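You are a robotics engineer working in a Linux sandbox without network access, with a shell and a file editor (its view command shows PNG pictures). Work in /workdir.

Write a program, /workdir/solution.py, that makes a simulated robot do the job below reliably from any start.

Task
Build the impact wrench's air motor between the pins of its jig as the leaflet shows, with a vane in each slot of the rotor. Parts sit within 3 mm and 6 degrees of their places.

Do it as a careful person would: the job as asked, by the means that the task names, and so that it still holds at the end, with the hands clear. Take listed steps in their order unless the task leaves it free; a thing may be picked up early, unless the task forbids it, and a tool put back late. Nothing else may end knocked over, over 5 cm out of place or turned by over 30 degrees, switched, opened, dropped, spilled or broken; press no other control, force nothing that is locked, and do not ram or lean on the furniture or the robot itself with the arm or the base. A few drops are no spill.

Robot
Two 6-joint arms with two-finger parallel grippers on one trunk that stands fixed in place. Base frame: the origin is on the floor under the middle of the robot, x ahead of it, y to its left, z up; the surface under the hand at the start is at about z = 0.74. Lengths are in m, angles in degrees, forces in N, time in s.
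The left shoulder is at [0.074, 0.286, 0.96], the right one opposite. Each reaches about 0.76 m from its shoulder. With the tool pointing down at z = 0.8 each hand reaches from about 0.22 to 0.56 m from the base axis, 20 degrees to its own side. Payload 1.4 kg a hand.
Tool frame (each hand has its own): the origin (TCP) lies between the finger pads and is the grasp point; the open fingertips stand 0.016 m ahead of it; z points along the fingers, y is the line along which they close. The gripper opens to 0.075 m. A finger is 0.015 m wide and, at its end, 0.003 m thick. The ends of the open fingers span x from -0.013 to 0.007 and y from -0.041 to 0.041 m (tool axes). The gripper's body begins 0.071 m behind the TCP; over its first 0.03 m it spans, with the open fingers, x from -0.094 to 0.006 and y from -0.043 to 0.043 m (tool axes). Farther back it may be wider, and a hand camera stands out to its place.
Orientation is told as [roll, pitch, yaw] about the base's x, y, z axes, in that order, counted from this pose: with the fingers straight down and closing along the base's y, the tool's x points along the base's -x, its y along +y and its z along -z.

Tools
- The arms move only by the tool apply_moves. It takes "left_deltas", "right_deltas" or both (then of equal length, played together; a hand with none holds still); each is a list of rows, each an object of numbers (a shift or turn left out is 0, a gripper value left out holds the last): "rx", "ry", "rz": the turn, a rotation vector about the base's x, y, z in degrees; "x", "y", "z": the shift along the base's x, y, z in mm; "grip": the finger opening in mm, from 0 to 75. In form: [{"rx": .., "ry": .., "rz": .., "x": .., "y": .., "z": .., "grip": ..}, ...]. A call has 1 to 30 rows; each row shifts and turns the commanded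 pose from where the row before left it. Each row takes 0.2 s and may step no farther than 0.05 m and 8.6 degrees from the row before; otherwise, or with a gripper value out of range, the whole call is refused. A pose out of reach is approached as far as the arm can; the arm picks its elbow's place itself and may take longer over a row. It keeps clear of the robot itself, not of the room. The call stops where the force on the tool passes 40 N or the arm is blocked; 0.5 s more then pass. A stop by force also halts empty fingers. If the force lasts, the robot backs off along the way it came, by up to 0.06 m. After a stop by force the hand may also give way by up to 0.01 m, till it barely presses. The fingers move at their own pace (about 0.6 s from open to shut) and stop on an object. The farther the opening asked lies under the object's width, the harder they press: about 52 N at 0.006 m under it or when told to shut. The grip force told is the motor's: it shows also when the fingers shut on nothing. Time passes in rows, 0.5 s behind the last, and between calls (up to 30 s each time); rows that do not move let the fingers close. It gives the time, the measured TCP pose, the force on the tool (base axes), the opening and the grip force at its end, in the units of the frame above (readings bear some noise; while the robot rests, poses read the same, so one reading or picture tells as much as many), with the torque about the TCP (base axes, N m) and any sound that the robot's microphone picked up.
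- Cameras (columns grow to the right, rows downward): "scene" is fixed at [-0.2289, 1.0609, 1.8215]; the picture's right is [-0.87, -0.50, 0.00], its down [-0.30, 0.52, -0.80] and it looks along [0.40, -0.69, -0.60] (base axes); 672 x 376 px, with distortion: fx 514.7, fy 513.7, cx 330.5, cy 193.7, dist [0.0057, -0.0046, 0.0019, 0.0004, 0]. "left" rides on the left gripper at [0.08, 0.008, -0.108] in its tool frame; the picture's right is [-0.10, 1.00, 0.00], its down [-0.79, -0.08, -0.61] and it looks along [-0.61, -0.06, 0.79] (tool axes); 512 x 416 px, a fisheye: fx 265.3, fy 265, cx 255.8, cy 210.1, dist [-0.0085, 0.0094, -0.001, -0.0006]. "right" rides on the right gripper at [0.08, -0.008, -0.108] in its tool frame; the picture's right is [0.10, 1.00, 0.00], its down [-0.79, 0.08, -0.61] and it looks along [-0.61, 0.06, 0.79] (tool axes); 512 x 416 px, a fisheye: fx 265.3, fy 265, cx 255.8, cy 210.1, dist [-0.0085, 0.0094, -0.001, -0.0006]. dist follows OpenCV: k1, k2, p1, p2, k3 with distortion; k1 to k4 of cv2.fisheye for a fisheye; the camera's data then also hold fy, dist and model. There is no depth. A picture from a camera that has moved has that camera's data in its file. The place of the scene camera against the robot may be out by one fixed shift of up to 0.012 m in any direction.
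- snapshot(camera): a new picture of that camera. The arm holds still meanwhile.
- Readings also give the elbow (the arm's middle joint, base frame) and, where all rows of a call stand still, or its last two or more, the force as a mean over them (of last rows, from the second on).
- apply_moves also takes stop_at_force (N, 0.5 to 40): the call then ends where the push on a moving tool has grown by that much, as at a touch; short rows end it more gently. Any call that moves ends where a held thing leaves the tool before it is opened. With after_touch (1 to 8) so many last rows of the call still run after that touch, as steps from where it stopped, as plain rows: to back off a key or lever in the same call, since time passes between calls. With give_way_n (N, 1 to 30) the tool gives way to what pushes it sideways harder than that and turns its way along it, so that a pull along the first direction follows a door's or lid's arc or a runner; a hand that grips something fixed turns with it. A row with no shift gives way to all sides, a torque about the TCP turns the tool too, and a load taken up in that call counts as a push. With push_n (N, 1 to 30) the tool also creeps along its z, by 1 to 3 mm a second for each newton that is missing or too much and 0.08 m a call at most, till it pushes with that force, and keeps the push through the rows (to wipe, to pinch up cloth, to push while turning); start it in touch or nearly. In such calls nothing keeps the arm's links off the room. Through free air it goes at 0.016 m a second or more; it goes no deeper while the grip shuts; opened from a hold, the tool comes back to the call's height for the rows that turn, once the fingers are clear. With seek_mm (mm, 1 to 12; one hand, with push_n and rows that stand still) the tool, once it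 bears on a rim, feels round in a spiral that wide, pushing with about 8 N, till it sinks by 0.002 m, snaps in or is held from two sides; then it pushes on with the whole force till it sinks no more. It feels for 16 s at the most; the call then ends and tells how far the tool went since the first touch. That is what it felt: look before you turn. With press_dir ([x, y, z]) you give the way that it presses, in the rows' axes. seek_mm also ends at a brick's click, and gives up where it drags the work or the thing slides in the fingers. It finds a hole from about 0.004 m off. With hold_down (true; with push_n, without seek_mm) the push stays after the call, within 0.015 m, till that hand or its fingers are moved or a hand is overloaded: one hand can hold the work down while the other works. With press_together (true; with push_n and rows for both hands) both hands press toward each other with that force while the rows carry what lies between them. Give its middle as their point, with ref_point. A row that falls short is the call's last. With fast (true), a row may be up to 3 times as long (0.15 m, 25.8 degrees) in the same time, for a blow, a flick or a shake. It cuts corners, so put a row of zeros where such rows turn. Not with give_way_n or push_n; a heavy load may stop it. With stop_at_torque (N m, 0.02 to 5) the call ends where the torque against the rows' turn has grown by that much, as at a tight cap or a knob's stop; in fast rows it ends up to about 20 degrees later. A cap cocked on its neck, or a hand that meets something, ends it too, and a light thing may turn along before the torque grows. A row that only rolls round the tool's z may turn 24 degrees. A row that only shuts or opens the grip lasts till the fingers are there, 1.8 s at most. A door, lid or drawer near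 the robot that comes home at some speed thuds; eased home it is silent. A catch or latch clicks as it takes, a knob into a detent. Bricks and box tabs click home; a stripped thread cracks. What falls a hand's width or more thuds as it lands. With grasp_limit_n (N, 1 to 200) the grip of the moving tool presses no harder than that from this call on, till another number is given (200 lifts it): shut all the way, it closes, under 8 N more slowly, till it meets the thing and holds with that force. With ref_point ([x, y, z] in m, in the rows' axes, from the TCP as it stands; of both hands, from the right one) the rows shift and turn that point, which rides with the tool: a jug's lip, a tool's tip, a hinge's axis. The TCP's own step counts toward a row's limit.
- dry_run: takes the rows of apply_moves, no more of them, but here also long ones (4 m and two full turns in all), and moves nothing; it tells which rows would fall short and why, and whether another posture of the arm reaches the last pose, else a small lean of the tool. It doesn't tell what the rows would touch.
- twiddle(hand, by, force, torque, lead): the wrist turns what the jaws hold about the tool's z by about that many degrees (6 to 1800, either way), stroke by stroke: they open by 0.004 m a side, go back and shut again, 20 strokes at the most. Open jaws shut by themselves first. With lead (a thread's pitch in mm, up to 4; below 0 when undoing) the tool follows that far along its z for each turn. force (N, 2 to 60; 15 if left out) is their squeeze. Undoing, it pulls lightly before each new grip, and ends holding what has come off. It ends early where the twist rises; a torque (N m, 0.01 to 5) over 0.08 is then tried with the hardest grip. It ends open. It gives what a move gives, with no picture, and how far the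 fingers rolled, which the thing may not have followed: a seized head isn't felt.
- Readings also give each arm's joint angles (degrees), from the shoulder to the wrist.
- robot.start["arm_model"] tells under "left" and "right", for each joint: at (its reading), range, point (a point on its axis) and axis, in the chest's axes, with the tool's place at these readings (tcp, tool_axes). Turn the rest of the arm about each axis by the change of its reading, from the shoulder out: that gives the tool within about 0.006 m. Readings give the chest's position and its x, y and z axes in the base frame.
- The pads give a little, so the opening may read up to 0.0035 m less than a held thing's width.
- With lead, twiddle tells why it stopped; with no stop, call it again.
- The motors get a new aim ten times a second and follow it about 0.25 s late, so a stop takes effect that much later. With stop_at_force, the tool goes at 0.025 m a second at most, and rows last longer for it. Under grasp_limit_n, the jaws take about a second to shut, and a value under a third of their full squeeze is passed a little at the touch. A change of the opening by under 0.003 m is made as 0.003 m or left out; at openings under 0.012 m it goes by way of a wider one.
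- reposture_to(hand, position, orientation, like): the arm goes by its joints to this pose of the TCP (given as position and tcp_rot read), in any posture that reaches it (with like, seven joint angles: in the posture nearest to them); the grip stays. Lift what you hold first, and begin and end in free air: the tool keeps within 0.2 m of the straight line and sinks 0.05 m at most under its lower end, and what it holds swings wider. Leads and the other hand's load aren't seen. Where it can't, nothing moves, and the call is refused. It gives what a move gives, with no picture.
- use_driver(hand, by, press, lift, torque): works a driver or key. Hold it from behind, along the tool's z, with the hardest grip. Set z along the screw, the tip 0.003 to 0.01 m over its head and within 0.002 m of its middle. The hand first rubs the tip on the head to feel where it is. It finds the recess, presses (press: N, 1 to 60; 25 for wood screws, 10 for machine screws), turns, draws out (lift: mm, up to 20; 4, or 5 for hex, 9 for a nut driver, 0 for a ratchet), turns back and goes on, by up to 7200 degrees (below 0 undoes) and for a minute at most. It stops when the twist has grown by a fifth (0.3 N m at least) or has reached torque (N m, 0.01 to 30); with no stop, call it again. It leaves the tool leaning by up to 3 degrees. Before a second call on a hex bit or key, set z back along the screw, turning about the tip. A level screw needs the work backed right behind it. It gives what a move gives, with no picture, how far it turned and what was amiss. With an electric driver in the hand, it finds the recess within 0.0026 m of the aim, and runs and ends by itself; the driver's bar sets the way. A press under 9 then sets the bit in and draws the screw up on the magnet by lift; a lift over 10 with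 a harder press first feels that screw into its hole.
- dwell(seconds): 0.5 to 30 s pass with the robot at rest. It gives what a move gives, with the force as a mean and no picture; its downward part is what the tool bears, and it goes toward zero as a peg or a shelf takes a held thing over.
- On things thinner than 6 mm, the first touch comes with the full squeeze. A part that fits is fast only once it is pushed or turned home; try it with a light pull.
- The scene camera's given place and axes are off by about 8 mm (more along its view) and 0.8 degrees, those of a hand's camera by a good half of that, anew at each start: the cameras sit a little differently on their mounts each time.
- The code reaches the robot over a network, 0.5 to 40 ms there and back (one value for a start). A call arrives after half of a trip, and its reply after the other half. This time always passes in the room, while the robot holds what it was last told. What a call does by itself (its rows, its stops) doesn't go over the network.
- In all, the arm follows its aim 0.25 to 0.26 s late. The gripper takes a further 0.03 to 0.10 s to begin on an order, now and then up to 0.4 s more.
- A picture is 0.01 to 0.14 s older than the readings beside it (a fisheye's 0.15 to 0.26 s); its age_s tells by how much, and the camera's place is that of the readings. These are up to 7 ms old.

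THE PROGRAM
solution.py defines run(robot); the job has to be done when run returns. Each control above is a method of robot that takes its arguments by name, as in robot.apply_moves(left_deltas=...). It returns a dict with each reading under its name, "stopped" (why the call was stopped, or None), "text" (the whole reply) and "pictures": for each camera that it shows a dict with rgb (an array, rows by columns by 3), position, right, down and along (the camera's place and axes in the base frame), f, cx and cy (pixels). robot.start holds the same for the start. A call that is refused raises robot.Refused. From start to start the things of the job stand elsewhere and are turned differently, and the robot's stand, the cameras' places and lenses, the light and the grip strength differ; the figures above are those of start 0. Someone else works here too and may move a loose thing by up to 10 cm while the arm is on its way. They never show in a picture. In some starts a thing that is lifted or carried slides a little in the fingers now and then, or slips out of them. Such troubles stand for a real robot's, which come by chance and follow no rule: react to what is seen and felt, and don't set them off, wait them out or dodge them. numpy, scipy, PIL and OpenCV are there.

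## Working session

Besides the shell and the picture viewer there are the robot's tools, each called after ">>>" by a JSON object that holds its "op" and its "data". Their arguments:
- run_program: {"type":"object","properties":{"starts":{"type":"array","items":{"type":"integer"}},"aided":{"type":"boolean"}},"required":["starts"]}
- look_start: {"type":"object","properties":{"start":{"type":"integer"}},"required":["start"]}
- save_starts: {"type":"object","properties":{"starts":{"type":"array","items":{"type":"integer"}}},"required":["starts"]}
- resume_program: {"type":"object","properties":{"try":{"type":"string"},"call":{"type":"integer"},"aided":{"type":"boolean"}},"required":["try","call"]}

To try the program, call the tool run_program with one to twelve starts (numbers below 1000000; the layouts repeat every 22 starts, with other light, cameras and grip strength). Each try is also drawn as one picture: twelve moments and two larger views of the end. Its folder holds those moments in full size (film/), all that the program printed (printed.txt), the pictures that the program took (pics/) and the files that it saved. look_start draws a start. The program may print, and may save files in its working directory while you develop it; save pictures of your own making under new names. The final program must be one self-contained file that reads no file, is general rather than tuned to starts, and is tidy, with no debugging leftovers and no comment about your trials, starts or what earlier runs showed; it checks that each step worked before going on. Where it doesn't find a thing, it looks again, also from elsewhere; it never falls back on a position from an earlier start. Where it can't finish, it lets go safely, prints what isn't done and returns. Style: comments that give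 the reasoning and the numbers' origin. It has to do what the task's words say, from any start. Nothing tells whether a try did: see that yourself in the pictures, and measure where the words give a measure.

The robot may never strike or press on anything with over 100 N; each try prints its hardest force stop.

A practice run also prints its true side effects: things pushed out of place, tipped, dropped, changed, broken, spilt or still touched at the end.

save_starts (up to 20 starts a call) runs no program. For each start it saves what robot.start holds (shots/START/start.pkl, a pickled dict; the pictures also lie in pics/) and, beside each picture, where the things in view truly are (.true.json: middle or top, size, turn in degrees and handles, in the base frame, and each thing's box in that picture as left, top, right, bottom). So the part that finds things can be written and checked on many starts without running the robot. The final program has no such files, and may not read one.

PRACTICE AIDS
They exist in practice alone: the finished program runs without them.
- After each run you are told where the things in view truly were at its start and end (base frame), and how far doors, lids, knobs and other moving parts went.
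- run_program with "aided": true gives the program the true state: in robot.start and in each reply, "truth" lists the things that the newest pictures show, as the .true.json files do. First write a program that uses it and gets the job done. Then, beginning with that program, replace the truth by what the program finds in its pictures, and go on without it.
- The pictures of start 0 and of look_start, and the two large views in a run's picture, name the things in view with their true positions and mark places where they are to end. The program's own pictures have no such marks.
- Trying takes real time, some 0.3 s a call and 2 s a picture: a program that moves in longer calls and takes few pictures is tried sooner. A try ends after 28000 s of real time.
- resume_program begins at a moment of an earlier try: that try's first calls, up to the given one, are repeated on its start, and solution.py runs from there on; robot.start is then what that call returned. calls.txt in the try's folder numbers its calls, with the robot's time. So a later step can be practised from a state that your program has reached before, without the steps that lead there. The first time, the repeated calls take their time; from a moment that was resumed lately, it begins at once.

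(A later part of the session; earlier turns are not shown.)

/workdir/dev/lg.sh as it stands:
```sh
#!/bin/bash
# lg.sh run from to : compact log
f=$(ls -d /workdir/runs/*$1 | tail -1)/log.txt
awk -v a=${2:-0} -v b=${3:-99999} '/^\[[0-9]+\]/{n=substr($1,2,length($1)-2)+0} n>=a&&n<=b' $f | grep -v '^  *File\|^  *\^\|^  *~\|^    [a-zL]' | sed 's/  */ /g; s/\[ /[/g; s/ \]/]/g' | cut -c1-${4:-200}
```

```bash
cd /workdir && cat src/30_view.py src/40_chain.py
```

```text
# ---------------------------------------------------------------- pictures

class View:
    """One picture of a hand camera (a fisheye), and the camera's pose."""

    def __init__(self, picture):
        self.rgb = np.asarray(picture["rgb"]).astype(np.float32)
        # The square root evens out the contrast of edges in dark and in bright places.
        self.tone = cv2.GaussianBlur(16 * np.sqrt(self.rgb + 8), (0, 0), 0.7)
        self.slopes = [cv2.Sobel(self.tone, -1, *d, scale=0.125) for d in ((1, 0), (0, 1))]
        self.focal = np.array([picture["f"], picture.get("fy", picture["f"])], float)
        self.middle = np.array([picture["cx"], picture["cy"]], float)
        self.lens = np.r_[np.asarray(picture["dist"], float)[3::-1], 1.0]
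        axes = np.column_stack([picture["right"], picture["down"], picture["along"]])
        self.told = Pose(1000 * np.asarray(picture["position"]), Rotation.from_matrix(axes).as_matrix())
        self.pose, self.tool, self.hand, self.anchored = self.told, None, [], False

    def place(self, tool, mount, carried):
        """Sets where the tool was; `carried` lists the (shape, pose) of what rode on it."""
        self.tool, self.pose = tool, tool @ mount
        self.hand = [(shape, tool @ pose) for shape, pose in carried]

    @cached_property
    def colours(self):
        """Logarithms of red to green, of blue to green, and of green, each counted from the green table's.
        That takes out the light and the camera's cast."""
        red, green, blue = np.log(cv2.GaussianBlur(self.rgb, (0, 0), 0.8) + 6).transpose(2, 0, 1)
        colours = np.stack([red - green, blue - green, green], -1)
        lit = colours[green > np.median(green)]
        greenness = -np.maximum(lit[:, 0], lit[:, 1])
        return colours - np.median(lit[greenness > np.percentile(greenness, 80)], axis=0)

    def pixels(self, points):
        q = (points - self.pose.p) @ self.pose.R
        r = np.maximum(np.hypot(q[..., 0], q[..., 1]), 1e-9)
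        angle = np.arctan2(r, q[..., 2])
        return q[..., :2] * (angle * np.polyval(self.lens, angle ** 2) / r)[..., None] * self.focal + self.middle

    def rays(self, pixels):
        q = (np.asarray(pixels, float) - self.middle) / self.focal
        r = np.maximum(np.linalg.norm(q, axis=-1), 1e-9)
        angle = r
        for _ in range(4):
            angle = r / np.polyval(self.lens, angle ** 2)
        return np.concatenate([q * (np.sin(angle) / r)[..., None], np.cos(angle)[..., None]], -1) @ self.pose.R.T

    def shows(self, pixels, margin=4):
        """Inside the frame, and inside the lens's image circle (275 px across its radius)."""
        height, width = self.rgb.shape[:2]
        return ((pixels > margin).all(-1) & (pixels < np.array([width, height]) - 1 - margin).all(-1)
                & (np.linalg.norm(pixels - self.middle, axis=-1) < 272 - margin))

    def sample(self, image, pixels):
        flat = pixels.reshape(len(pixels), -1, 2).astype(np.float32)
        values = cv2.remap(image, flat, None, cv2.INTER_CUBIC, borderMode=cv2.BORDER_REPLICATE)
        return values.reshape(pixels.shape[:-1] + image.shape[2:])

    def trace(self, edges):
        """Where edges lie in the picture, and the unit vector from each toward its left side."""
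        at = self.pixels(edges[:, :3])
        along = unit(self.pixels(edges[:, :3] + 0.1 * edges[:, 3:6]) - at)
        return at, along[:, ::-1] * [1, -1]

    def per_mm(self, points, directions):
        """How many pixels each point moves along its direction in the picture for 1 mm along x, y and z."""
        at = self.pixels(points)
        return np.column_stack([((self.pixels(points + 0.1 * e) - at) * directions).sum(1) for e in (EX, EY, EZ)]) / 0.1

    def find_edges(self, at, across, kinds, reach):
        """How far across (px) the nearest clear edge lies from each place, and its contrast."""
        offsets = np.arange(-reach - 1.5, reach + 1.6, 0.5)
        grid = at[:, None] + offsets[None, :, None] * across[:, None]
        along = (across[:, ::-1] * [-1, 1])[:, None]
        profile = sum(self.sample(self.tone, grid + s * along) for s in (-1, 0, 1)) / 3
        slope = contrast(profile[:, 2:] - profile[:, :-2], kinds)
        before, here, after = slope[:, :-2], slope[:, 1:-1], slope[:, 2:]
        offsets = offsets[2:-2]
        merit = np.where((here >= before) & (here > after), here / (here + 10), 0)
        merit = merit * np.exp(-0.5 * (offsets / (0.7 * reach + 0.3)) ** 2)
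        best = (np.arange(len(at)), merit.argmax(1))
        bend = np.maximum(2 * here[best] - before[best] - after[best], 1e-6)
        fine = np.clip((after[best] - before[best]) / (2 * bend), -0.5, 0.5)
        return offsets[best[1]] + 0.5 * fine, np.where(merit[best] > 0, here[best], 0)


def pixels_for(view, point, length):
    """About how many pixels a length spans at this point."""
    return int(np.clip(view.focal[0] * length / np.linalg.norm(point - view.pose.p), 5, 32))


def contrast(change, kinds):
    """How much of a change of colour (edges first, colours last) is of each edge's kind."""
    shape = (-1,) + (1,) * (change.ndim - 2)
    signed = (change * KINDS[kinds.astype(int)].reshape(shape + (3,))).sum(-1)
    return np.where(kinds.reshape(shape) == ANY, np.linalg.norm(change, axis=-1), np.maximum(signed, 0))


def hidden(points, eye, things, grow):
    """Which points one of the (shape, pose) things hides from `eye`."""
    out = np.zeros(len(points), bool)
    for shape, pose in things:
        back = pose.inv()
        local, local_eye = back @ points, back @ eye
        for solid in shape.solids:
            out |= solid.hides(local, local_eye, grow)
    return out


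def visible_edges(view, shape, pose, others=()):
    """The edges of a shape (in its own frame) that the camera should see."""
    edges = shape.edges(pose.inv() @ view.pose.p)
    points = pose @ edges[:, :3]
    keep = view.shows(view.pixels(points)) & ~hidden(points, view.pose.p, [(shape, pose)], -0.3)
    # Other things are taken a little larger, so that their outlines are not mistaken for this one's.
    keep &= ~hidden(points, view.pose.p, view.hand + list(others), 0.8)
    return edges[keep]


def edge_equations(view, edges, origin, reach):
    """For edges placed in the room: how far (px) the picture wants each moved, how the six
    numbers of a move about `origin` do that, and how clear each edge is (0 to 1)."""
    at, across = view.trace(edges)
    offset, strength = view.find_edges(at, across, edges[:, 6], reach)
    slope = view.per_mm(edges[:, :3], across)
    rows = np.c_[slope, np.radians(np.cross(edges[:, :3] - origin, slope))]
    return offset, rows, strength ** 2 / (strength ** 2 + 3.0 ** 2)


def covariance(spread):
    """Of a pose, from six deviations along the room's axes (or a covariance already)."""
    return np.diag(np.square(spread, dtype=float)) if np.ndim(spread) == 1 else spread


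def along(shift, by):
    """The covariance of a pose that may be off by this move."""
    return np.outer(np.r_[shift, by], np.r_[shift, by])


class Fit:
    """A pose found in a picture. `score` is the share of the expected edges that were there,
    `count` how many were expected, `information` the inverse covariance that they give."""

    def __init__(self, pose, score=0.0, count=0, information=np.zeros((6, 6))):
        self.pose, self.score, self.count, self.information = pose, score, count, information


def fit(views, shape, pose, spread, others=(), reaches=(4, 3, 2, 1.5, 1.2), expected=None):
    """Moves a shape till its edges lie on those of a view, or of a list of views.

    `spread` tells how far it may lie from `expected`.
    """
    expected = expected or pose
    prior = np.linalg.inv(covariance(spread))
    for reach in reaches:
        sights = [(view, placed(visible_edges(view, shape, pose, others), pose)) for view in np.atleast_1d(views)]
        equations = [edge_equations(view, edges, pose.p, reach) for view, edges in sights if len(edges) >= 8]
        if not equations:
            return Fit(pose)
        offset, rows, clear = (np.concatenate(parts) for parts in zip(*equations))
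        pull, step = prior @ expected.minus(pose), np.zeros(6)
        for scale in (0.6, 0.4, 0.3, 0.3):
            weight = clear / (1 + ((offset - rows @ step) / (scale * reach)) ** 2) ** 2
            # Neighbouring samples err together, so each counts as if good to 1 px only.
            information = rows.T @ (rows * weight[:, None])
            step = np.linalg.solve(information + prior, rows.T @ (weight * offset) + pull)
        pose = pose.moved(step[:3], step[3:])
    score = np.mean(clear * np.exp(-0.5 * ((offset - rows @ step) / 0.6) ** 2))
    return Fit(pose, score, len(rows), information)


def edge_merits(view, shape, pose, others, radius):
    """How well a shape's edges match when they are shifted in the picture by up to `radius` px (rows, columns), and their middle."""
    edges = placed(visible_edges(view, shape, pose, others), pose)
    if len(edges) < 8:
        return np.zeros((1, 1), np.float32), pose.p
    edges = edges[::max(1, len(edges) // 150)]
    at, across = view.trace(edges)
    gx, gy = view.slopes
    steps = np.arange(-radius, radius + 1)
    u = np.clip(np.round(at[:, 0, None, None]).astype(int) + steps[None, None, :], 0, gx.shape[1] - 1)
    v = np.clip(np.round(at[:, 1, None, None]).astype(int) + steps[None, :, None], 0, gx.shape[0] - 1)
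    nx, ny = (across[:, k, None, None, None].astype(np.float32) for k in (0, 1))
    su, sv = gx[v, u], gy[v, u]
    with_it, against = contrast(su * nx + sv * ny, edges[:, 6]), np.linalg.norm(su * ny - sv * nx, axis=3)
    return (np.maximum(with_it - against, 0) / (with_it + 4)).mean(0), edges[:, :3].mean(0)


def slide_to_edges(view, shape, pose, spread, others, radius, keep):
    """The best few poses among those that differ from `pose` by a shift in the picture, with their merits."""
    merit, middle = edge_merits(view, shape, pose, others, radius)
    peaks = np.argwhere(merit == cv2.dilate(merit, np.ones((5, 5))))
    peaks = peaks[np.argsort(-merit[tuple(peaks.T)])[:keep]]
    rays = view.rays(view.pixels(middle) + peaks[:, ::-1] - len(merit) // 2)
    # Along each ray, the place that the spread makes likeliest.
    weighted = np.linalg.solve(covariance(spread)[:3, :3], rays.T).T
    distances = weighted @ (middle - view.pose.p) / (weighted * rays).sum(1)
    return [Fit(pose.moved(view.pose.p + distance * ray - middle), merit[tuple(peak)]) for distance, ray, peak in zip(distances, rays, peaks)]


def slide_in_views(views, shape, pose):
    """The pose shifted, by up to 24 mm sideways and 12 mm in height, to where its edges match best in all these views."""
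    steps = np.arange(-24, 25, 1.5)
    shifts, total = np.stack(np.meshgrid(steps, steps, steps[8:-8]), -1).reshape(-1, 3), 0
    for view in views:
        merit, middle = edge_merits(view, shape, pose, (), pixels_for(view, pose.p, 28))
        at = np.round(view.pixels(middle + shifts) - view.pixels(middle)).astype(int) + len(merit) // 2
        # The views agree to about 1 mm only.
        merit = np.pad(cv2.dilate(merit, np.ones((3, 3))), 1)
        total = total + merit[tuple(np.clip(at + 1, 0, len(merit) - 1).T[::-1])]
    return Fit(pose.moved(shifts[total.argmax()]), total.max() / len(views))


def best(fits):
    return max(fits, key=lambda found: found.score, default=Fit(Pose()))


def ranked(fits, count):
    return sorted(fits, key=lambda found: -found.score)[:count]


def search(view, shape, poses, spread, others=(), radius=12, keep=2):
    """The best fit that starts within `radius` px of one of these poses."""
    starts = [start for pose in poses for start in slide_to_edges(view, shape, pose, spread, others, radius, keep)]
    rough = [fit(view, shape, start.pose, spread, others, (4, 2.5, 1.5)) for start in ranked(starts, 6)]
    return best(fit(view, shape, found.pose, spread, others, (2.5, 1.5, 1.2, 1.2)) for found in ranked(rough, 3))


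def spin_to_marks(view, shape, pose, others, within=180.0, keep=2):
    """The best few of the poses that differ from `pose` by a turn about the shape's axis."""
    within = min(within, shape.SYMMETRY / 2)
    poses = [pose @ upright((0, 0, 0), angle) for angle in np.arange(-within, within, 3.0)]
    marks = [placed(shape.marks(turned.inv() @ view.pose.p), turned) for turned in poses]
    edges, owner = np.vstack(marks), np.repeat(np.arange(len(poses)), [len(some) for some in marks])
    seen = view.shows(view.pixels(edges[:, :3])) & ~hidden(edges[:, :3], view.pose.p, view.hand + list(others), 0.8)
    seen &= np.concatenate([~hidden(some[:, :3], view.pose.p, [(shape, turned)], -0.3) for some, turned in zip(marks, poses)])
    if not seen.any():
        return [pose]
    offset, strength = view.find_edges(*view.trace(edges[seen]), edges[seen, 6], 2)
    there = strength / (strength + 6) * np.exp(-0.5 * (offset / 1.2) ** 2)
    merit = np.bincount(owner[seen], there, len(poses)) / (np.bincount(owner[seen], minlength=len(poses)) + 10)
    peaks = np.flatnonzero((merit >= np.roll(merit, 1)) & (merit >= np.roll(merit, -1)))
    return [poses[k] for k in peaks[np.argsort(-merit[peaks])[:keep]]]


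def locate(view, shape, poses, spread, others=(), radius=12, within=180.0):
    """Like `search`; a round thing may also be turned about its axis by up to `within`."""
    if not shape.SYMMETRY:
        return search(view, shape, poses, spread, others, radius)
    rough = search(view, Only(shape, shape.outline), poses, spread, others, radius)
    if rough.score < 0.3:
        return rough
    spread = covariance(spread) + along(np.zeros(3), 5 * rough.pose.R[:, 2])
    return best(fit(view, shape, pose, spread, others, (2.5, 2, 1.5, 1.2, 1.2))
                for pose in spin_to_marks(view, shape, rough.pose, others, within))


def measure_mount(picture, told):
    """Where a hand's camera truly sits in the tool frame, from the outlines of the open fingers.

    It is off by some millimetres and tenths of a degree. The fingers are tried at several distances,
    since their two edges are easily mixed up.
    """
    view, hand = View(picture), Hand(OPEN)
    view.pose, hand.solids = told, []
    spread = [4, 4, 4, 0.45, 0.45, 0.45]
    starts = [start for depth in (-10, -5, 0, 5, 10)
              for start in slide_to_edges(view, hand, Pose(depth * told.R[:, 2]), spread, (), 30, 1)]
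    found = best(fit(view, hand, start.pose, spread, (), (6, 4, 3, 2, 1.5, 1.2), Pose()) for start in starts)
    return Fit(found.pose.inv() @ told, found.score)


class Plan:
    """What some views show of the level plane at one height, as a map with 2 mm cells.

    `test` picks out colours; `marked` tells for each cell what share of the views that see it show
    such a colour. A view doesn't see a cell if its line of sight meets something that is known.
    """
    CELL = 2.0

    def __init__(self, views, corner, size, height, known, test):
        x, y = np.meshgrid(*(np.arange(low, low + length, self.CELL) for low, length in zip(corner, size)), indexing="ij")
        self.points = np.stack([x, y, height + 0 * x], -1)
        seeing, marking = np.zeros(x.shape), np.zeros(x.shape)
        for view in views:
            eye, pixels = view.pose.p, view.pixels(self.points)
            feet = eye + (self.points[::2, ::2] - eye) * eye[2] / max(eye[2] - height, 1)
            covered = hidden(feet.reshape(-1, 3), eye, view.hand + known, 2.5).reshape(feet.shape[:2])
            seen = view.shows(pixels) & ~covered.repeat(2, 0).repeat(2, 1)[:len(x), :x.shape[1]]
            seeing += seen
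            marking += seen & test(*np.moveaxis(view.sample(view.colours, pixels), -1, 0))
        self.seen, self.marked = seeing > 0, marking / np.maximum(seeing, 1)

    def at(self, cells, points):
        index = np.round((points[..., :2] - self.points[0, 0, :2]) / self.CELL).astype(int)
        return cells[tuple(np.moveaxis(np.clip(index, 0, np.array(cells.shape) - 1), -1, 0))]

    def share(self, kernel):
        """How much of what is seen of a kernel around each cell is marked; mostly unseen counts as little."""
        weights = (kernel / kernel.sum()).astype(np.float32)
        total = lambda cells: cv2.filter2D(cells.astype(np.float32), -1, weights, borderType=cv2.BORDER_CONSTANT)
        return total(self.marked) / np.maximum(total(self.seen), 0.45)

    def spots(self, shape, yaws, count):
        """Poses on the table at which a shape's footprint is marked and a band around it is not, the clearest first."""
        reach = self.CELL * (np.linalg.norm(shape.points[:, :2], axis=1).max() // self.CELL + 8)
        steps = np.arange(-reach, reach + 1, self.CELL)
        around = np.stack(np.meshgrid(steps, steps, [2.0], indexing="ij"), -1)[:, :, 0]
        gaps = [Hull(shape.points).gap(upright((0, 0, 0), -yaw) @ around) for yaw in yaws]
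        merits = np.array([self.share(gap < 0) - 1.3 * self.share((gap > 2) & (gap < 14)) for gap in gaps])
        merit = cv2.GaussianBlur(merits.max(0), (0, 0), 1.5)
        peaks = np.argwhere((merit == cv2.dilate(merit, np.ones((21, 21)))) & (merit > 0.08))
        return [upright(self.points[i, j] * [1, 1, 0], yaws[merits[:, i, j].argmax()])
                for i, j in peaks[np.argsort(-merit[tuple(peaks.T)])[:count]]]

# ---------------------------------------------------------------- an arm's joints

def angle_about(axis, a, b):
    """The angle from a to b about an axis that is square to both."""
    return np.degrees(np.arctan2((np.cross(a, b) * axis).sum(-1), (a * b).sum(-1)))


class Chain:
    """The arm as the robot tells it: a waist, three parallel joints (shoulder, elbow, wrist),
    a sideways joint, and the tool's roll, whose axes meet."""
    # Close to a straight elbow (14 degrees) the tool lies centimetres from where it is read.
    LEAST_ELBOW = 30.0

    def __init__(self, model, chest):
        used = [0, 1, 3, 4, 5, 6]  # the model lists a seventh joint that these arms lack
        mirrored = np.sign(model["axis"][0][2])  # the left arm counts three of its joints the other way
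        signs = np.array([mirrored, 1, 1, 1, mirrored, mirrored])[:, None]
        self.at = np.array(model["at"])[used] * signs[:, 0]
        self.low, self.high = np.sort(np.array(model["range"])[used] * signs).T
        self.low[2] = self.LEAST_ELBOW
        self.points = chest @ (1000 * np.array(model["point"])[used])
        self.axes = unit(np.array(model["axis"])[used] * signs) @ chest.R.T
        self.tool = chest @ Pose(1000 * np.array(model["tcp"]), Rotation.from_matrix(np.transpose(model["tool_axes"])).as_matrix())
        waist, shoulder, elbow, wrist, sideways, roll = self.points
        centre = roll + (sideways - roll) @ self.axes[5] * self.axes[5]
        self.centre = self.tool.inv() @ centre
        self.shoulder = np.linalg.norm((shoulder - waist)[:2]), shoulder[2]
        self.links = np.linalg.norm([elbow - shoulder, wrist - elbow, centre - wrist], axis=1)
        self.zero = self.at - self._angles(self.tool.p, self.tool.R)

    def forward(self, joints):
        """The tool's pose, and a point on each joint's axis with its direction."""
        pose, points, axes = Pose(), [], []
        for point, axis, R in zip(self.points, self.axes, turn(self.axes * (joints - self.at)[:, None])):
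            points.append(pose @ point)
            axes.append(pose.R @ axis)
            pose = pose @ Pose(point - R @ point, R)
        return pose @ self.tool, np.array(points), np.array(axes)

    def _angles(self, p, R):
        upper, fore, drop = self.links
        centre = p + R @ self.centre - self.points[0] * [1, 1, 0]
        outward = unit(centre * [1, 1, 0])
        across = np.cross(EZ, outward)
        sideways = unit(np.cross(across, R[..., 2]))
        down = np.cross(sideways, across)
        span = centre - drop * down - outward * self.shoulder[0] - EZ * self.shoulder[1]
        length = np.linalg.norm(span, axis=-1)
        bend = np.arccos(np.clip((length ** 2 - upper ** 2 - fore ** 2) / (2 * upper * fore), -1, 1))
        shoulder = angle_about(across, EZ, span) - np.degrees(np.arctan2(fore * np.sin(bend), upper + fore * np.cos(bend)))
        wrist = angle_about(across, -EZ, down) - shoulder - np.degrees(bend)
        return np.stack([angle_about(EZ, EX, outward), shoulder, np.degrees(bend), wrist,
                         angle_about(sideways, down, R[..., 2]), angle_about(R[..., 2], sideways, R[..., 0])], -1)

    def inverse(self, p, R):
        """The joint angles for one tool pose or for many; a pose too far away gets a straight elbow."""
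        middle = (self.low + self.high) / 2
        return middle + wrap(self.zero + self._angles(p, R) - middle)

    def room(self, joints):
        """How many degrees are left to the nearest end of a joint's range."""
        return np.minimum(joints - self.low, self.high - joints).min(-1)
```

```bash
cd /workdir && cat src/50_arm.py src/60_find.py; cat tmp/g1.py dev/ed.py
```

```text
# ---------------------------------------------------------------- moving an arm
# The room's frame is the jig's: the origin lies on the table under its middle, x points away from its label.

class Trouble(Exception):
    """A step did not work out; whoever started it looks again and tries anew."""


FINGERS_DOWN = np.diag([-1.0, 1.0, -1.0])
TABLE = 740.0  # height in the base frame
OPEN = 75.0
OVER_ALL = 100.0  # loads travel this high: the pins and the rotor's shaft end 86 mm above the table


def attitude(yaw, lean):
    """The tool with its fingers closing level. They lean by `lean` from straight down toward the heading `yaw`."""
    angles = np.stack(np.broadcast_arrays(-np.asarray(lean, float), yaw), -1)
    return Rotation.from_euler("yz", angles, degrees=True).as_matrix() @ FINGERS_DOWN


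class Calibration:
    """Tells where the tools truly are from where they are read, and learns that from sightings of the jig.

    Offsets of the joints and a sag under gravity explain the readings' error to about 1 mm and 0.25 degrees;
    the rest is play. They are kept in a Kalman filter, with the place of the robot's base.
    """
    BASE = [25, 25, 4, 0.3, 0.3, 3]
    ARM = [1.5, 1.5, 1.5, 3, 2.5, 1] + [0.7] * 3 + [1, 1, 1, 0.25, 0.25, 0.25]  # offsets, sag, the hand on its flange
    PLAY = np.diag([1.3, 1.3, 1.3, 0.25, 0.25, 0.25]) ** 2

    def __init__(self):
        self.base = Pose(-EZ * TABLE)
        self.covariance = np.diag(self.BASE + 2 * self.ARM) ** 2
        self.values = np.zeros(len(self.covariance))

    def parts(self, arm, values):
        """The base's pose, the arm's offsets and sags, and the hand's pose on its flange."""
        offsets, sag, flange = np.split(values[6:].reshape(2, -1)[int(arm.side == "right")], [6, 9])
        return self.base.moved(values[:3], values[3:6]), offsets, sag, Pose(flange[:3], turn(flange[3:]))

    def error(self, arm, reading, values):
        """The error as two factors: the true pose is first @ reading @ second."""
        base, offsets, sag, flange = self.parts(arm, values)
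        joints = arm.chain.inverse(reading.p, reading.R)
        tool, points, axes = arm.chain.forward(joints)
        levers = (np.cross(tool @ [-20, 0, -90] - points[1:4], -EZ) * axes[1:4]).sum(1) / [300, 300, 100]
        bent = arm.chain.forward(joints + offsets + np.r_[0, sag * levers, 0, 0])[0]
        return base @ bent @ tool.inv(), flange

    def joints(self, arm, p, R):
        """The joints' readings for many tool poses in the room, with the sag as it is over the jig."""
        base, offsets, sag, _ = self.parts(arm, self.values)
        return arm.chain.inverse(base.inv() @ p, base.R.T @ R) - offsets - np.r_[0, sag * [1.4, 0.8, 0.4], 0, 0]

    def true(self, arm, reading, values=None):
        first, second = self.error(arm, reading, self.values if values is None else values)
        return first @ reading @ second

    def reading_for(self, arm, pose):
        reading = self.base.inv() @ pose
        for _ in range(3):
            first, second = self.error(arm, reading, self.values)
            reading = first.inv() @ pose @ second.inv()
        return reading

    def slopes(self, arm, reading):
        """How the jig would seem to move with each of the values."""
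        back = self.true(arm, reading).inv()
        return np.column_stack([(self.true(arm, reading, self.values + 0.01 * step) @ back).minus(Pose()) / 0.01
                                for step in np.eye(len(self.values))])

    def learn(self, arm, reading, jig):
        slopes = self.slopes(arm, reading)
        miss = jig.pose.minus(Pose())
        spread = slopes @ self.covariance @ slopes.T + self.PLAY + np.linalg.inv(jig.information + 1e-3 * np.eye(6))
        # A sighting far from all that was seen before tells more about the moment than about the arm.
        spread *= max(1.0, miss @ np.linalg.solve(spread, miss) / 20)
        gain = self.covariance @ slopes.T @ np.linalg.inv(spread)
        self.values = self.values - gain @ miss
        self.covariance = self.covariance - gain @ slopes @ self.covariance


class Arm:
    def __init__(self, robot, side, calibration):
        self.robot, self.side, self.calibration = robot, side, calibration
        self.outward = 1 if side == "left" else -1
        start = robot.start
        self.chain = Chain(start["arm_model"][side], Pose(1000 * np.array(start["chest position"]), np.transpose(start["chest axes"])))
        self.held, self.squeezed = None, 0.0  # the thing between the fingers, and the opening as they shut on it
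        self.take_readings(start)
        self.aim = self.reading  # what the arm was last told, in the terms of its readings
        self.slack = np.zeros(6)  # how far the last picture showed the tool from where that should put it
        self.told_mount = self.mount = self.reading.inv() @ View(start["pictures"][side]).told
        self.correction = Pose()  # from the calibration's pose of the tool to the one last seen
        self.travelled = True
        self.failed_at = []  # the tool's poses where a step went wrong; other ways are tried first from then on

    def take_readings(self, reply):
        rotation = Rotation.from_euler("xyz", reply[self.side + "_tcp_rot"], degrees=True).as_matrix() @ FINGERS_DOWN
        self.reading = Pose(1000 * np.array(reply[self.side + "_position"]), rotation)
        self.opening = 1000 * reply[self.side + "_grip_width"]
        self.force = np.array(reply[self.side + "_contact_force"])
        if reply.get("stopped"):
            self.aim = self.reading  # the robot goes on from where the tool is
        if self.held and self.opening < self.squeezed / 2:
            thing, self.held = self.held, None
            thing.lose(self.calibration.true(self, self.reading) @ thing.grip)
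            raise Trouble(f"the {thing.shape.NAME} has slipped from the fingers")

    @property
    def goal(self):
        """Where the tool should be, going by what it was told."""
        return self.calibration.true(self, self.aim).moved(self.slack[:3], self.slack[3:])

    def play(self, rows):
        for first in range(0, len(rows), 30):
            reply = self.robot.apply_moves(**{self.side + "_deltas": rows[first:first + 30]})
            self.take_readings(reply)
            if reply["stopped"]:
                raise Trouble(f"the {self.side} arm was stopped ({reply['stopped']})")

    def follow(self, aims, pace, turning=6.0):
        """Goes through these aims by rows of at most `pace` mm and `turning` degrees."""
        rows = []
        for aim in aims:
            step = aim.minus(self.aim)
            for left in range(int(max(np.linalg.norm(step[:3]) / pace, np.linalg.norm(step[3:]) / turning)) + 1, 0, -1):
                row = (aim.minus(self.aim) / left).round(1)  # the robot takes rows in tenths
                rows.append(dict(zip(("x", "y", "z", "rx", "ry", "rz"), row.tolist())))
                self.aim = self.aim.moved(row[:3], row[3:])
        self.play(rows)

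    def aim_for(self, pose):
        return self.calibration.reading_for(self, pose.moved(-self.slack[:3], -self.slack[3:]))

    def move(self, *poses, pace=10.0, turning=6.0):
        """A short way through poses in the room."""
        self.follow([self.aim_for(pose) for pose in poses], pace, turning)

    def come_down(self, pose):
        """Friction and backlash leave each joint up to 0.3 degrees behind, which swallows a small step.
        So a fine move goes by way of a pose above, from which each joint arrives from the same side each time."""
        aim = self.aim_for(pose)
        joints = self.chain.inverse(aim.p + EZ * 10, aim.R)
        swung = self.chain.forward(joints + [0.6, -0.6, -0.2, 0.7, 1.6, -1.5])[0]  # sideways these cancel at the TCP
        self.follow([swung, aim], pace=4)

    def fingers(self, opening):
        self.play([{"grip": float(np.clip(opening, 0, OPEN))}])

    def lowest(self, pose):
        """The height of the lowest point of the hand and its load."""
        points = Hand(self.opening).points
        if self.held:
            points = np.vstack([points, self.held.grip @ self.held.shape.points])
        return (pose @ points)[:, 2].min()

    def within_reach(self, aim, margin=0.5, elbow=Chain.LEAST_ELBOW):
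        """An aim in free air, drawn toward the arm's waist till the joints have this margin and the elbow this bend."""
        inward = unit((self.chain.points[0] - aim.p) * [1, 1, 0])
        shifts = np.outer(np.arange(0, 150, 3.0), inward)
        joints = self.chain.inverse(aim.p + shifts, np.tile(aim.R, (len(shifts), 1, 1)))
        lack = np.maximum(margin - self.chain.room(joints), elbow - joints[:, 2]).clip(0)
        return aim.moved(shifts[lack.round().argmin()])

    def travel(self, pose):
        """Up, across over everything on the table, and down to a pose."""
        start = self.goal
        self.slack, self.correction, self.travelled = np.zeros(6), Pose(), True
        high = lambda at: at.moved(EZ * max(0.0, OVER_ALL - self.lowest(at)))
        first, last = (self.within_reach(self.aim_for(high(at))) for at in (start, pose))
        ends = [self.chain.inverse(aim.p, aim.R) for aim in (first, last)]
        count = int(max(np.linalg.norm(last.p - first.p) / 28, np.abs(ends[1] - ends[0]).max() / 6)) + 1
        across = []
        for share in np.arange(count + 1) / count:
            # Turning as the joints would keeps them within their ranges.
            aim = Pose(first.p + share * (last.p - first.p), self.chain.forward(ends[0] + share * (ends[1] - ends[0]))[0].R)
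            # On the move, an elbow that is nearly straight overshoots to its end.
            across.append(self.within_reach(self.aim_for(high(self.calibration.true(self, aim))), 4, 48))
        self.follow([first, *across, last, self.aim_for(pose)], pace=30, turning=8)
        # In free air the tool trails its aim by 3 mm at most. More shows that a row fell short, and the robot went on from there.
        for most in (4, 4, 12):
            if np.abs(self.reading.minus(self.aim) * [1, 1, 1, 2, 2, 2]).max() < most:
                return
            self.aim = self.reading
            self.move(pose)
        raise Trouble(f"the {self.side} arm doesn't get to where it is to go")

    def park(self):
        """Out of the other arm's way, beside its own shoulder."""
        pose = self.calibration.true(self, Pose([260, 400 * self.outward, TABLE + 250], attitude(20 * self.outward, 0)))
        if np.linalg.norm(pose.p - self.goal.p) > 60:
            self.travel(pose)

# ---------------------------------------------------------------- finding the things
# The colours' bounds (see View.colours) lie between the green table's and the things', in any light.

# Shares of a shape's edges that must be there. True fits reach 0.55 to 0.85, the best false one
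# of a wide search hardly 0.4, and a fit to the place that a thing has left 0.3 at the most.
STILL_THERE, SEEN, CLEARLY = 0.35, 0.42, 0.56
WORK_AREA = (-320, -340), (460, 760)  # corner and size: all that the arms reach around the jig


def not_table(red, blue, light):
    return (red > 0.1) | (blue > 0.12) | (light < -0.7)


def wood(red, blue, light):
    return (red > 0.06) & (red - blue > 0.15)  # wide, since a bright picture clips its red


def jig_blue(red, blue, light):
    return blue - 0.5 * red > 0.15


def colour_at(view, points):
    return np.median(view.sample(view.colours, view.pixels(points)), axis=0)


def trusted(found, count):
    """A fit of fewer edges than this may be chance."""
    return found if found.count >= count else Fit(found.pose)


def find_jig(view):
    """Before the jig is known, the room's frame is the robot's."""
    spots = Plan([view], (280, -250), (440, 560), 6, [], jig_blue).spots(Jig(), range(-40, 41, 10), 3)
    return best(trusted(search(view, Jig(), [spot.moved(by=EZ * yaw) for yaw in (-7, 0, 7)], [20, 20, 12, 3, 3, 20]), 150)
                for spot in spots)


def likely_spots(views, shape, known):
    """Where on the table a blob has about this shape's size and is not yet accounted for."""
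    if isinstance(shape, Leaflet):
        return [Pose(EX * 120)]
    if isinstance(shape, Rack):
        return Plan(views, *WORK_AREA, shape.HEIGHT, known, wood).spots(shape, range(0, 180, 6), 5)
    if isinstance(shape, Ring):
        return Plan(views, *WORK_AREA, 0.9 * shape.HEIGHT, known, not_table).spots(shape, [0], 6)
    # The rotor mirrors the table, so its blob may be fainter than many others.
    return [spot for spot in Plan(views, *WORK_AREA, 24, known, not_table).spots(shape, [0], 14)
            if clearance(spot.p[None] + EZ * 18, known) > 4]


def clearance(points, known):
    return min(shape.gap(pose.inv() @ points).min() for shape, pose in known)


def find_leaflet(view, shape, spot, known):
    poses = [spot.moved(EX * x, EZ * yaw) for x in (-45, -15, 15, 45) for yaw in (-6, 0, 6)]
    found = trusted(search(view, shape, poses, [15, 0.1, 0.1, 0.1, 0.1, 4], known, keep=1), 60)
    return Fit(upright(found.pose.p * EX, found.pose.yaw), found.score, found.count)


def right_shade(view, shape, pose):
    """The two end plates are of one size, but the black one is darker than the table and the bronze one is not."""
    if not isinstance(shape, (BlackPlate, BronzePlate)):
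        return True
    return (colour_at(view, pose @ arc(20, shape.HEIGHT)[:, :3])[2] < -0.12) == isinstance(shape, BlackPlate)


def find_ring(view, shape, spot, known):
    found = locate(view, shape, [spot], [15, 15, 3, 1, 1, 30], known, pixels_for(view, spot.p, 16))
    return trusted(found, 130) if right_shade(view, shape, found.pose) else Fit(found.pose)


def find_rack(view, shape, spot, known):
    poses = [spot.moved(by=EZ * yaw) for yaw in (-5, 0, 5)]
    found = trusted(search(view, shape, poses, [15, 15, 3, 1, 1, 8], known, pixels_for(view, spot.p, 20)), 100)
    quarters = [rectangle(*sorted((10 * a, 46 * a)), *sorted((15 * b, 76 * b)), shape.HEIGHT) for a in (-1, 1) for b in (-1, 1)]
    if not all(wood(*colour_at(view, found.pose @ quarter[:, :3])) for quarter in quarters):
        return Fit(found.pose)
    # Both ends have the same outline; the vanes, redder than the wood, tell them apart.
    redness = lambda pose: sum(colour_at(view, pose @ line((x, y, 22), (x, y, 42))[:, :3])[0] for x, y, _ in shape.SLOTS)
    return Fit(max((found.pose @ upright((0, 0, 0), yaw) for yaw in (0, 180)), key=redness), found.score, found.count)


def find_standing_rotor(view, shape, spot, known):
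    """In the rack's hole, or on its stub."""
    pose = upright(np.r_[spot.p[:2], max(spot.p[2], shape.STUB)])
    return trusted(locate(view, shape, [pose], [12, 12, 3, 1.5, 1.5, 30], known, pixels_for(view, spot.p, 22)), 150)


def grain(views, middle, count):
    """The few directions, level or sloping, along which most edges near a point run in all these views."""
    steps = np.arange(-18, 19, 1.5)
    points = middle + np.stack(np.meshgrid(steps, steps, [0, 10]), -1).reshape(-1, 3)
    ways, slopes = np.meshgrid(np.arange(-88, 92, 4), np.arange(-40, 41, 5), indexing="ij")
    directions = (attitude(ways.ravel(), slopes.ravel()) @ -EX).reshape(ways.shape + (3,))
    votes = 0
    for view in views:
        change = np.column_stack([view.sample(slope, view.pixels(points)).mean(1) for slope in view.slopes])
        weight = np.minimum(np.linalg.norm(change, axis=1), 15)
        # Seen from the camera, a direction along its line of sight would fit every edge.
        seen = unit(directions - (directions @ unit(middle - view.pose.p))[..., None] * unit(middle - view.pose.p))
        votes = votes + np.log(np.exp(-0.5 * (seen @ unit(view.per_mm(points, change)).T / 0.07) ** 2) @ weight + 1)
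    peaks = np.argwhere(votes == cv2.dilate(votes, np.ones((7, 7))))
    return directions[tuple(peaks[np.argsort(-votes[tuple(peaks.T)])[:count]].T)]


def resting_poses(views, shape, point):
    """The poses in which a thing may have come to rest around a point of the table, or of something on it."""
    if isinstance(shape, Rotor):
        axes = [end * axis for axis in grain(views, point + EZ * shape.RADIUS, 2) for end in (1, -1)]
        turns = [turn_onto(EZ, axis) @ turn(EZ * spin) for axis in axes + [EZ] for spin in (0, 15, 30, 45)]
    else:
        turns = [np.eye(3)] + [turn(tilt * level(way)) for tilt in (15, 30, 45) for way in np.arange(0, 360, 900 / tilt)]
    if isinstance(shape, Cylinder):  # its ends are alike: the one toward the robot is taken for the top; it rolls onto its thick wall
        turns += [turn(EZ * way) @ turn(EX * 90) for way in range(-180, 0, 10)]
    return [on_table(shape, Pose(point, R) @ Pose(-EZ * shape.HEIGHT / 2)).moved(EZ * point[2]) for R in turns]


def fallen(shape):
    """A fallen ring's faces mirror other things than an upright one's, so its outline may have edges of any kind."""
    if not isinstance(shape, Ring):
        return shape
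    return Only(shape, lambda eye: np.c_[shape.outline(eye)[:, :6], np.full(len(shape.outline(eye)), ANY)])


def rests(shape, pose, known):
    """Whether a thing at this pose touches something and its core is sunk into nothing, as far as a first sighting tells."""
    points = pose @ shape.points
    core = 0.7 * points + 0.3 * points.mean(0)
    gap = lambda some: min(clearance(some, known), some[:, 2].min())
    return gap(points) < 8 and gap(core) > -4


def find_fallen(views, shape, spot, known):
    """A thing that may lie or lean any way, also on another one. That takes views from several sides."""
    heights = np.arange(0, 90, 2.0)
    around = spot.p * [1, 1, 0] + heights[:, None] * EZ
    top = heights[np.min([other.gap(pose.inv() @ around) for other, pose in known], axis=0) < 20].max(initial=0) - 18
    rough, spread = fallen(shape), [15, 15, 8, 8, 8, 8]
    starts = [slide_in_views(views, rough, pose) for height in np.arange(0, max(top, 0) + 12, 20)
              for pose in resting_poses(views, shape, spot.p * [1, 1, 0] + EZ * height)]
    fits = ranked([fit(views, rough, start.pose, spread, known, (5, 4, 3, 2.5)) for start in ranked(starts, 16)], 4)
    poses = [found.pose for found in fits]
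    if isinstance(shape, Ring):
        poses = [turned for pose in poses[:2] for view in views for turned in spin_to_marks(view, shape, pose, known, keep=1)]
    else:
        poses += [pose @ Pose(EZ * shape.HEIGHT, turn(EX * 180)) for pose in poses]

    def judged(pose):
        """Each view gets a fit of its own. Only the rotor's ends tell which way round it lies, so they count extra."""
        pose = fit(views, shape, pose, spread, known, (3, 2.5, 2)).pose
        parts = [shape, Only(shape, shape.ends) if isinstance(shape, Rotor) else rough]
        fits = [[fit(view, part, pose, [1] * 6, known, (2, 1.2)) for view in views] for part in parts]
        score = np.mean([sum(one.score * one.count for one in some) / (sum(one.count for one in some) + 8) for some in fits])
        return Fit(pose, score * (rests(shape, pose, known) and right_shade(views[0], shape, pose)))

    return best(judged(pose) for pose in poses)


FINDERS = {Leaflet: find_leaflet, BlackPlate: find_ring, BronzePlate: find_ring, Cylinder: find_ring,
           Rack: find_rack, Rotor: find_standing_rotor}


def shows_filled(view, pose, known):
    """Whether a vane's top is in the slot along x of a rotor at this pose, or None if the slot is hidden.
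    Deep shadow may be as red as a vane, so a fifth of the lightness is added: that gives under 0.12, or over 0.33."""
    points = pose @ np.array([(x, y, Rotor.HEIGHT + 0.5) for x in range(9, 17) for y in (-0.8, 0, 0.8)])
    points = points[view.shows(view.pixels(points)) & ~hidden(points, view.pose.p, view.hand + known, 0.4)]
    if len(points) < 13:
        return None
    red, _, light = view.sample(view.colours, view.pixels(points)).T
    return bool(np.percentile(red, 65) + 0.2 * np.median(light) > 0.22)
__name__='x'
exec(open('/workdir/dev/show.py').read())
V=pickle.load(open('/workdir/runs/033_start258/views.pkl','rb'))
class T: pass
ims=[]
for n in (158,161,170,179,200,209,223):
    rec=V[n]; v=load_view(rec); tool=v.tool; t=T(); t.shape=Rotor(); t.grip=g0=[g for s,p,g in v.T if g][0]
    others=[(s,tool.inv()@p) for s,p,g in v.T if p and not g]; v.place(Pose(),Pose(*rec['mount']),[(Hand(rec['opening']),Pose())])
    out=[]
    for a in range(-30,31,10):
        f=locate(v,t.shape,[Pose(EZ*PAD)@Pose(R=turn(EY*a))@Pose(-EZ*PAD)@g0],play_in_grip(t),others,24,15); f2=locate(v,t.shape,[Pose(EZ*PAD)@Pose(R=turn(EY*a))@Pose(-EZ*PAD)@g0],play_in_grip(t)+covariance([0,1,0,4,0,4]),others,24,15)
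        out.append((f,f2))
    for k in (0,1):
        f=best(o[k] for o in out); print(n,k,' '.join('%.2f'%o[k].score for o in out),f.count,f.pose.minus(g0))
    e=placed(visible_edges(v,t.shape,f.pose,others),f.pose); a=v.pixels(e[:,:3]); c=(a.min(0)+a.max(0))/2; r=np.ptp(a,axis=0).max()/2+15
    ims.append(overlay(v,[e],400,[*np.maximum(c-r,0).astype(int),*np.minimum(c+r,[512,416]).astype(int)]))
sheet(ims,4,'/workdir/tmp/a.png')
def sub(p,a,b):
    import glob
    p=glob.glob(f'/workdir/src/{p}*')[0] if '/' not in p else p
    s=open(p).read(); assert s.count(a)==1,(p,a,s.count(a)); open(p,'w').write(s.replace(a,b))
def cut(p,a,b,new):
    import glob
    p=glob.glob(f'/workdir/src/{p}*')[0] if '/' not in p else p
    s=open(p).read(); assert s.count(a)==1,(p,a,s.count(a)); i=s.index(a); j=s.index(b,i+len(a)) if b else len(s); open(p,'w').write(s[:i]+new+s[j:])
```

```bash
cd /workdir && python dev/stat.py 033 2>&1 | tail -40; cat dev/l.sh; cat dev/hooks.py
```

```text
251 L9 lag 4 cpu 112 high@[145, 149] lowsee 
    573:vane gripscore 0.32/63 | 643:the air motor is built
252 L10 lag 3 cpu 119 high@[] lowsee 
    555:the air motor is built
253 L11 lag 4 cpu 120 high@[] lowsee 
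    59:the cylinder is not where it was | 614:the air motor is built
254 L12 lag 5 cpu 109 high@[] lowsee 66:0.44 69:0.47
    539:the air motor is built
255 L13 lag 6 cpu 377 high@[] lowsee 
    55:(in) the black end plate has gone down beside it | 73:(in) the black end plate has gone down beside it | 88:(in) the black end plate has gone down beside it | 88:the black end plate has gone down beside its place | 135:the black end plate is not where it was | 173:the black end plate is not where it was | 211:the black end plate is not where it was | 313:the rotor is not to be found | 342:the black end plate is not where it was | 380:the black end plate is not where it was | 418:the black end plate is not where it was | 421:not done: black end plate, cylinder, rotor, vane, vane, vane, vane, vane, vane, bronze end plate
256 L14 lag 6 cpu 112 high@[] lowsee 197:0.34
    616:the air motor is built
257 L15 lag 4 cpu 103 high@[] lowsee 
    501:the air motor is built
258 L16 lag 10 cpu 226 high@[] lowsee 106:0.48 392:0.48 395:0.44 398:0.44 796:0.49 799:0.49
    31:the black end plate is not where it was | 158:rotor slid1 [4 0 -4 -1 8 -2] | 161:rotor gripscore 0.23/220 | 164:rotor gripscore 0.26/219 | 167:rotor gripscore 0.18/221 | 170:rotor gripscore 0.21/218 | 173:rotor gripscore 0.24/218 | 176:rotor gripscore 0.28/218 | 176:(in) the hand doesn't bring the rotor to its pla | 179:rotor gripscore 0.27/219 | 182:rotor gripscore 0.28/218 | 185:rotor gripscore 0.26/219 | 188:rotor gripscore 0.2/216 | 191:rotor gripscore 0.19/216
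#!/bin/bash
# l.sh run from to : terser log
/workdir/dev/lg.sh $1 $2 $3 | sed 's/corr.*lag/lag/; s/ F \[[^]]*\]//; s/moved.*//; s/ look right/ R/; s/ look left/ L/; s/tool //; s/ t0\.[0-9]//g' | cut -c1-${4:-130}

# ---- development hooks (not part of the final program)
import pickle, time, traceback, builtins, os, glob
np.set_printoptions(precision=1,suppress=True,linewidth=170)
_log=open('log.txt','w'); _n=[0]; _t0=time.process_time(); _calls=[0]
def L(*a):
    builtins.print(f'[{_calls[0]}]',*a,file=_log,flush=True)
_print=print
def print(*a): L('PRINT',*a); _print(_calls[0],*a)
_names={'black end plate':'black','motor cylinder':'cyl','slotted rotor':'rotor','bronze end plate':'bronze','fibre vane':'vane','vane rack':'rack'}
TRUTH={}
class Spy:
    def __init__(s,r): s.r=r; s.start=r.start; s.Refused=r.Refused; s.truth=None
    def __getattr__(s,n):
        f=getattr(s.r,n)
        def g(**k):
            _calls[0]+=1; o=f(**k)
            for l in o.get('text','').split('\n'):
                if 'short' in l or 'reach' in l: L('TEXT',l[:200])
            if o.get('stopped') or 'sound' in o.get('text','').lower() or 'hear' in o.get('text','').lower(): L('STOP/SOUND',n,o.get('stopped'),[l for l in o['text'].split('\n') if 'sound' in l.lower() or 'hear' in l.lower()])
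            if n=='snapshot':
                s.pic=o['pictures'][k['camera']]; s.picn=_calls[0]; t=o.get('truth')
                if t: TRUTH[s.picn]=[(_names[x['name']],*np.round(1000*np.array(x['centre'])).astype(int).tolist(),int(x['yaw']),int(x['tilt'])) for x in (t['things'] if isinstance(t,dict) else t) if x['name'] in _names]
            return o
        return g
VIEWS={}
def P(p): return f'{p.p} y{p.yaw:.1f} t{p.tilt:.1f}' if p else 'None'
_look=Bench.look
def look(self,arm,*a):
    v=_look(self,arm,*a)
    v.n=self.robot.picn; VIEWS[v.n]=state(self,arm,v.tool); v.rec=VIEWS[v.n]
    L('look',arm.side,'A' if v.anchored else '-','tool',v.tool.p,'corr',v.tool.minus(self.calibration.true(arm,arm.reading)),'lag',arm.reading.minus(arm.aim)[:3],'open %.1f'%arm.opening,'F',arm.force,('held '+P(v.tool@arm.held.grip)) if arm.held else '')
    return v
def things_of(b): return [(type(t.shape).__name__,(t.pose.p,t.pose.R) if t.pose else None,(t.grip.p,t.grip.R) if t.grip else None) for t in b.things]
def state(b,arm,tool):
    return dict(pic=b.robot.pic,side=arm.side,tool=(tool.p,tool.R),mount=(arm.mount.p,arm.mount.R),opening=arm.opening,things=things_of(b))
Bench.look=look
def seeing(name):
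    f=getattr(Bench,name)
    def see(self,view,thing,*a,**k):
        before=thing.pose; ok=f(self,view,thing,*a,**k)
        if thing is self.jig or name=='see' and thing.holder is self.jig: return ok
        if thing.holder is self.rack:
            if not ok: L('  see vane False')
            return ok
        L(' ',name,thing.shape.NAME,ok,'%.2f/%d'%(_last[0].score,_last[0].count),P(thing.pose if ok else _last[0].pose),'moved',thing.pose.minus(before) if before and ok else '')
        if hasattr(view,'rec'): view.rec['things']=things_of(self)
        return ok
    setattr(Bench,name,see)
seeing('see'); seeing('see_seated')
_last=[None]; _locate=locate
def locate(*a,**k):
    _last[0]=_locate(*a,**k); return _last[0]
_find=Bench.find
def find(self,thing,*a):
    ok=_find(self,thing,*a); L('find',thing.shape.NAME,ok,P(thing.pose) if ok else '','cpu %.0f'%(time.process_time()-_t0))
    if thing is self.leaflet or not ok:
        for k,v in enumerate(self.overview): VIEWS[10000*self.surveys+k]=dict(pic=v.pic,side='',tool=(v.tool.p,v.tool.R),mount=((v.tool.inv()@v.pose).p,(v.tool.inv()@v.pose).R),opening=75,things=things_of(self))
    return ok
Bench.find=find
_ff=find_fallen
def find_fallen(views,shape,spot,known):
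    t=time.process_time(); f=_ff(views,shape,spot,known); L('  fallen',shape.NAME,[v.n for v in views],'spot',spot.p,'%.2f'%f.score,P(f.pose),'head %.0f'%heading(f.pose.R[:,2]),'%.0fs'%(time.process_time()-t)); return f
_vi=View.__init__
def vi(self,pic): _vi(self,pic); self.pic=pic
View.__init__=vi
_mg=Bench.measure_grip
def mg(self,view,thing,others):
    before=thing.grip; _mg(self,view,thing,others)
    f=fit(view,thing.shape,thing.grip,play_in_grip(thing),others,(1.2,)); L('  grip %.2f/%d'%(f.score,f.count),thing.grip.minus(before))
Bench.measure_grip=mg
_sf=shows_filled
def shows_filled(view,pose,known):
    r=_sf(view,pose,known); L('  slot %.0f'%pose.yaw,r); return r
_plan=Handling.plan
def plan(self,thing,*a,**k):
    t=time.process_time(); m=_plan(self,thing,*a,**k)
    def att(T): z=T.R[:,2]; yaw=heading(np.cross(T.R[:,1],EZ)); return f'yaw {yaw:.0f} lean {np.degrees(np.arctan2(z@level(yaw),-z[2])):.0f}'
    if m: L('plan',thing.shape.NAME,m.arm.side,'merit %.0f'%m.merit,'pick',att(thing.pose@m.grasp),'set',att(m.goal@m.grasp),'goal',P(m.goal),'%.1fs'%(time.process_time()-t))
    else: L('plan',thing.shape.NAME,'none %.1fs'%(time.process_time()-t))
    return m
Handling.plan=plan
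def traced(cls,name):
    f=getattr(cls,name)
    def g(self,*a,**k):
        L('>>',name,*[P(x) if isinstance(x,Pose) else x for x in a if isinstance(x,(Pose,int,float))])
        try: r=f(self,*a,**k)
        except Trouble as e: L('<< TROUBLE',name,e); raise
        if name=='lower': L('<<',name,'%.1f'%r[2])
        return r
    setattr(cls,name,g)
for _m in ('align','lower','let_go','close_on','set_down','enter','seat'): traced(Handling,_m)
_miss=Handling.miss
def miss(self,*a,**k):
    m=_miss(self,*a,**k); L('  miss',m); return m
Handling.miss=miss
# checkpoints: tmp/resume.txt names one to go on from
class _Pk(pickle.Pickler):
    def persistent_id(s,o):
        if isinstance(o,type) and globals().get(o.__name__) is o and o.__module__==Pose.__module__: return o.__name__
        if isinstance(o,Spy): return '@robot'
        if isinstance(o,View): return '@view'
class _Un(pickle.Unpickler):
    def persistent_load(s,i): return s.robot if i=='@robot' else None if i=='@view' else globals()[i]
_step=Job.step
def step(self):
    with open(f'ck{_calls[0]}.pkl','wb') as f: _Pk(f).dump(self.__dict__)
    L('STEP',self.missing()[:1],len(self.missing()),'doubt' if self.in_doubt else ''); _step(self)
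Job.step=step
_ji=Job.__init__
def ji(self,robot):
    if robot.start['time_s']>0.5:
        f=open('/workdir/tmp/resume.txt').read().strip(); u=_Un(open(f,'rb')); u.robot=robot; self.__dict__.update(u.load()); _calls[0]=int(os.path.basename(f)[2:-4])
    else: _ji(self,robot)
Job.__init__=ji
_run=run
def run(robot):
    try: _run(Spy(robot))
    except BaseException:
        L(traceback.format_exc()); _print(traceback.format_exc()[-600:])
    finally:
        L('cpu %.0f'%(time.process_time()-_t0)); pickle.dump(VIEWS,open('views.pkl','wb')); pickle.dump(TRUTH,open('truth.pkl','wb'))
```

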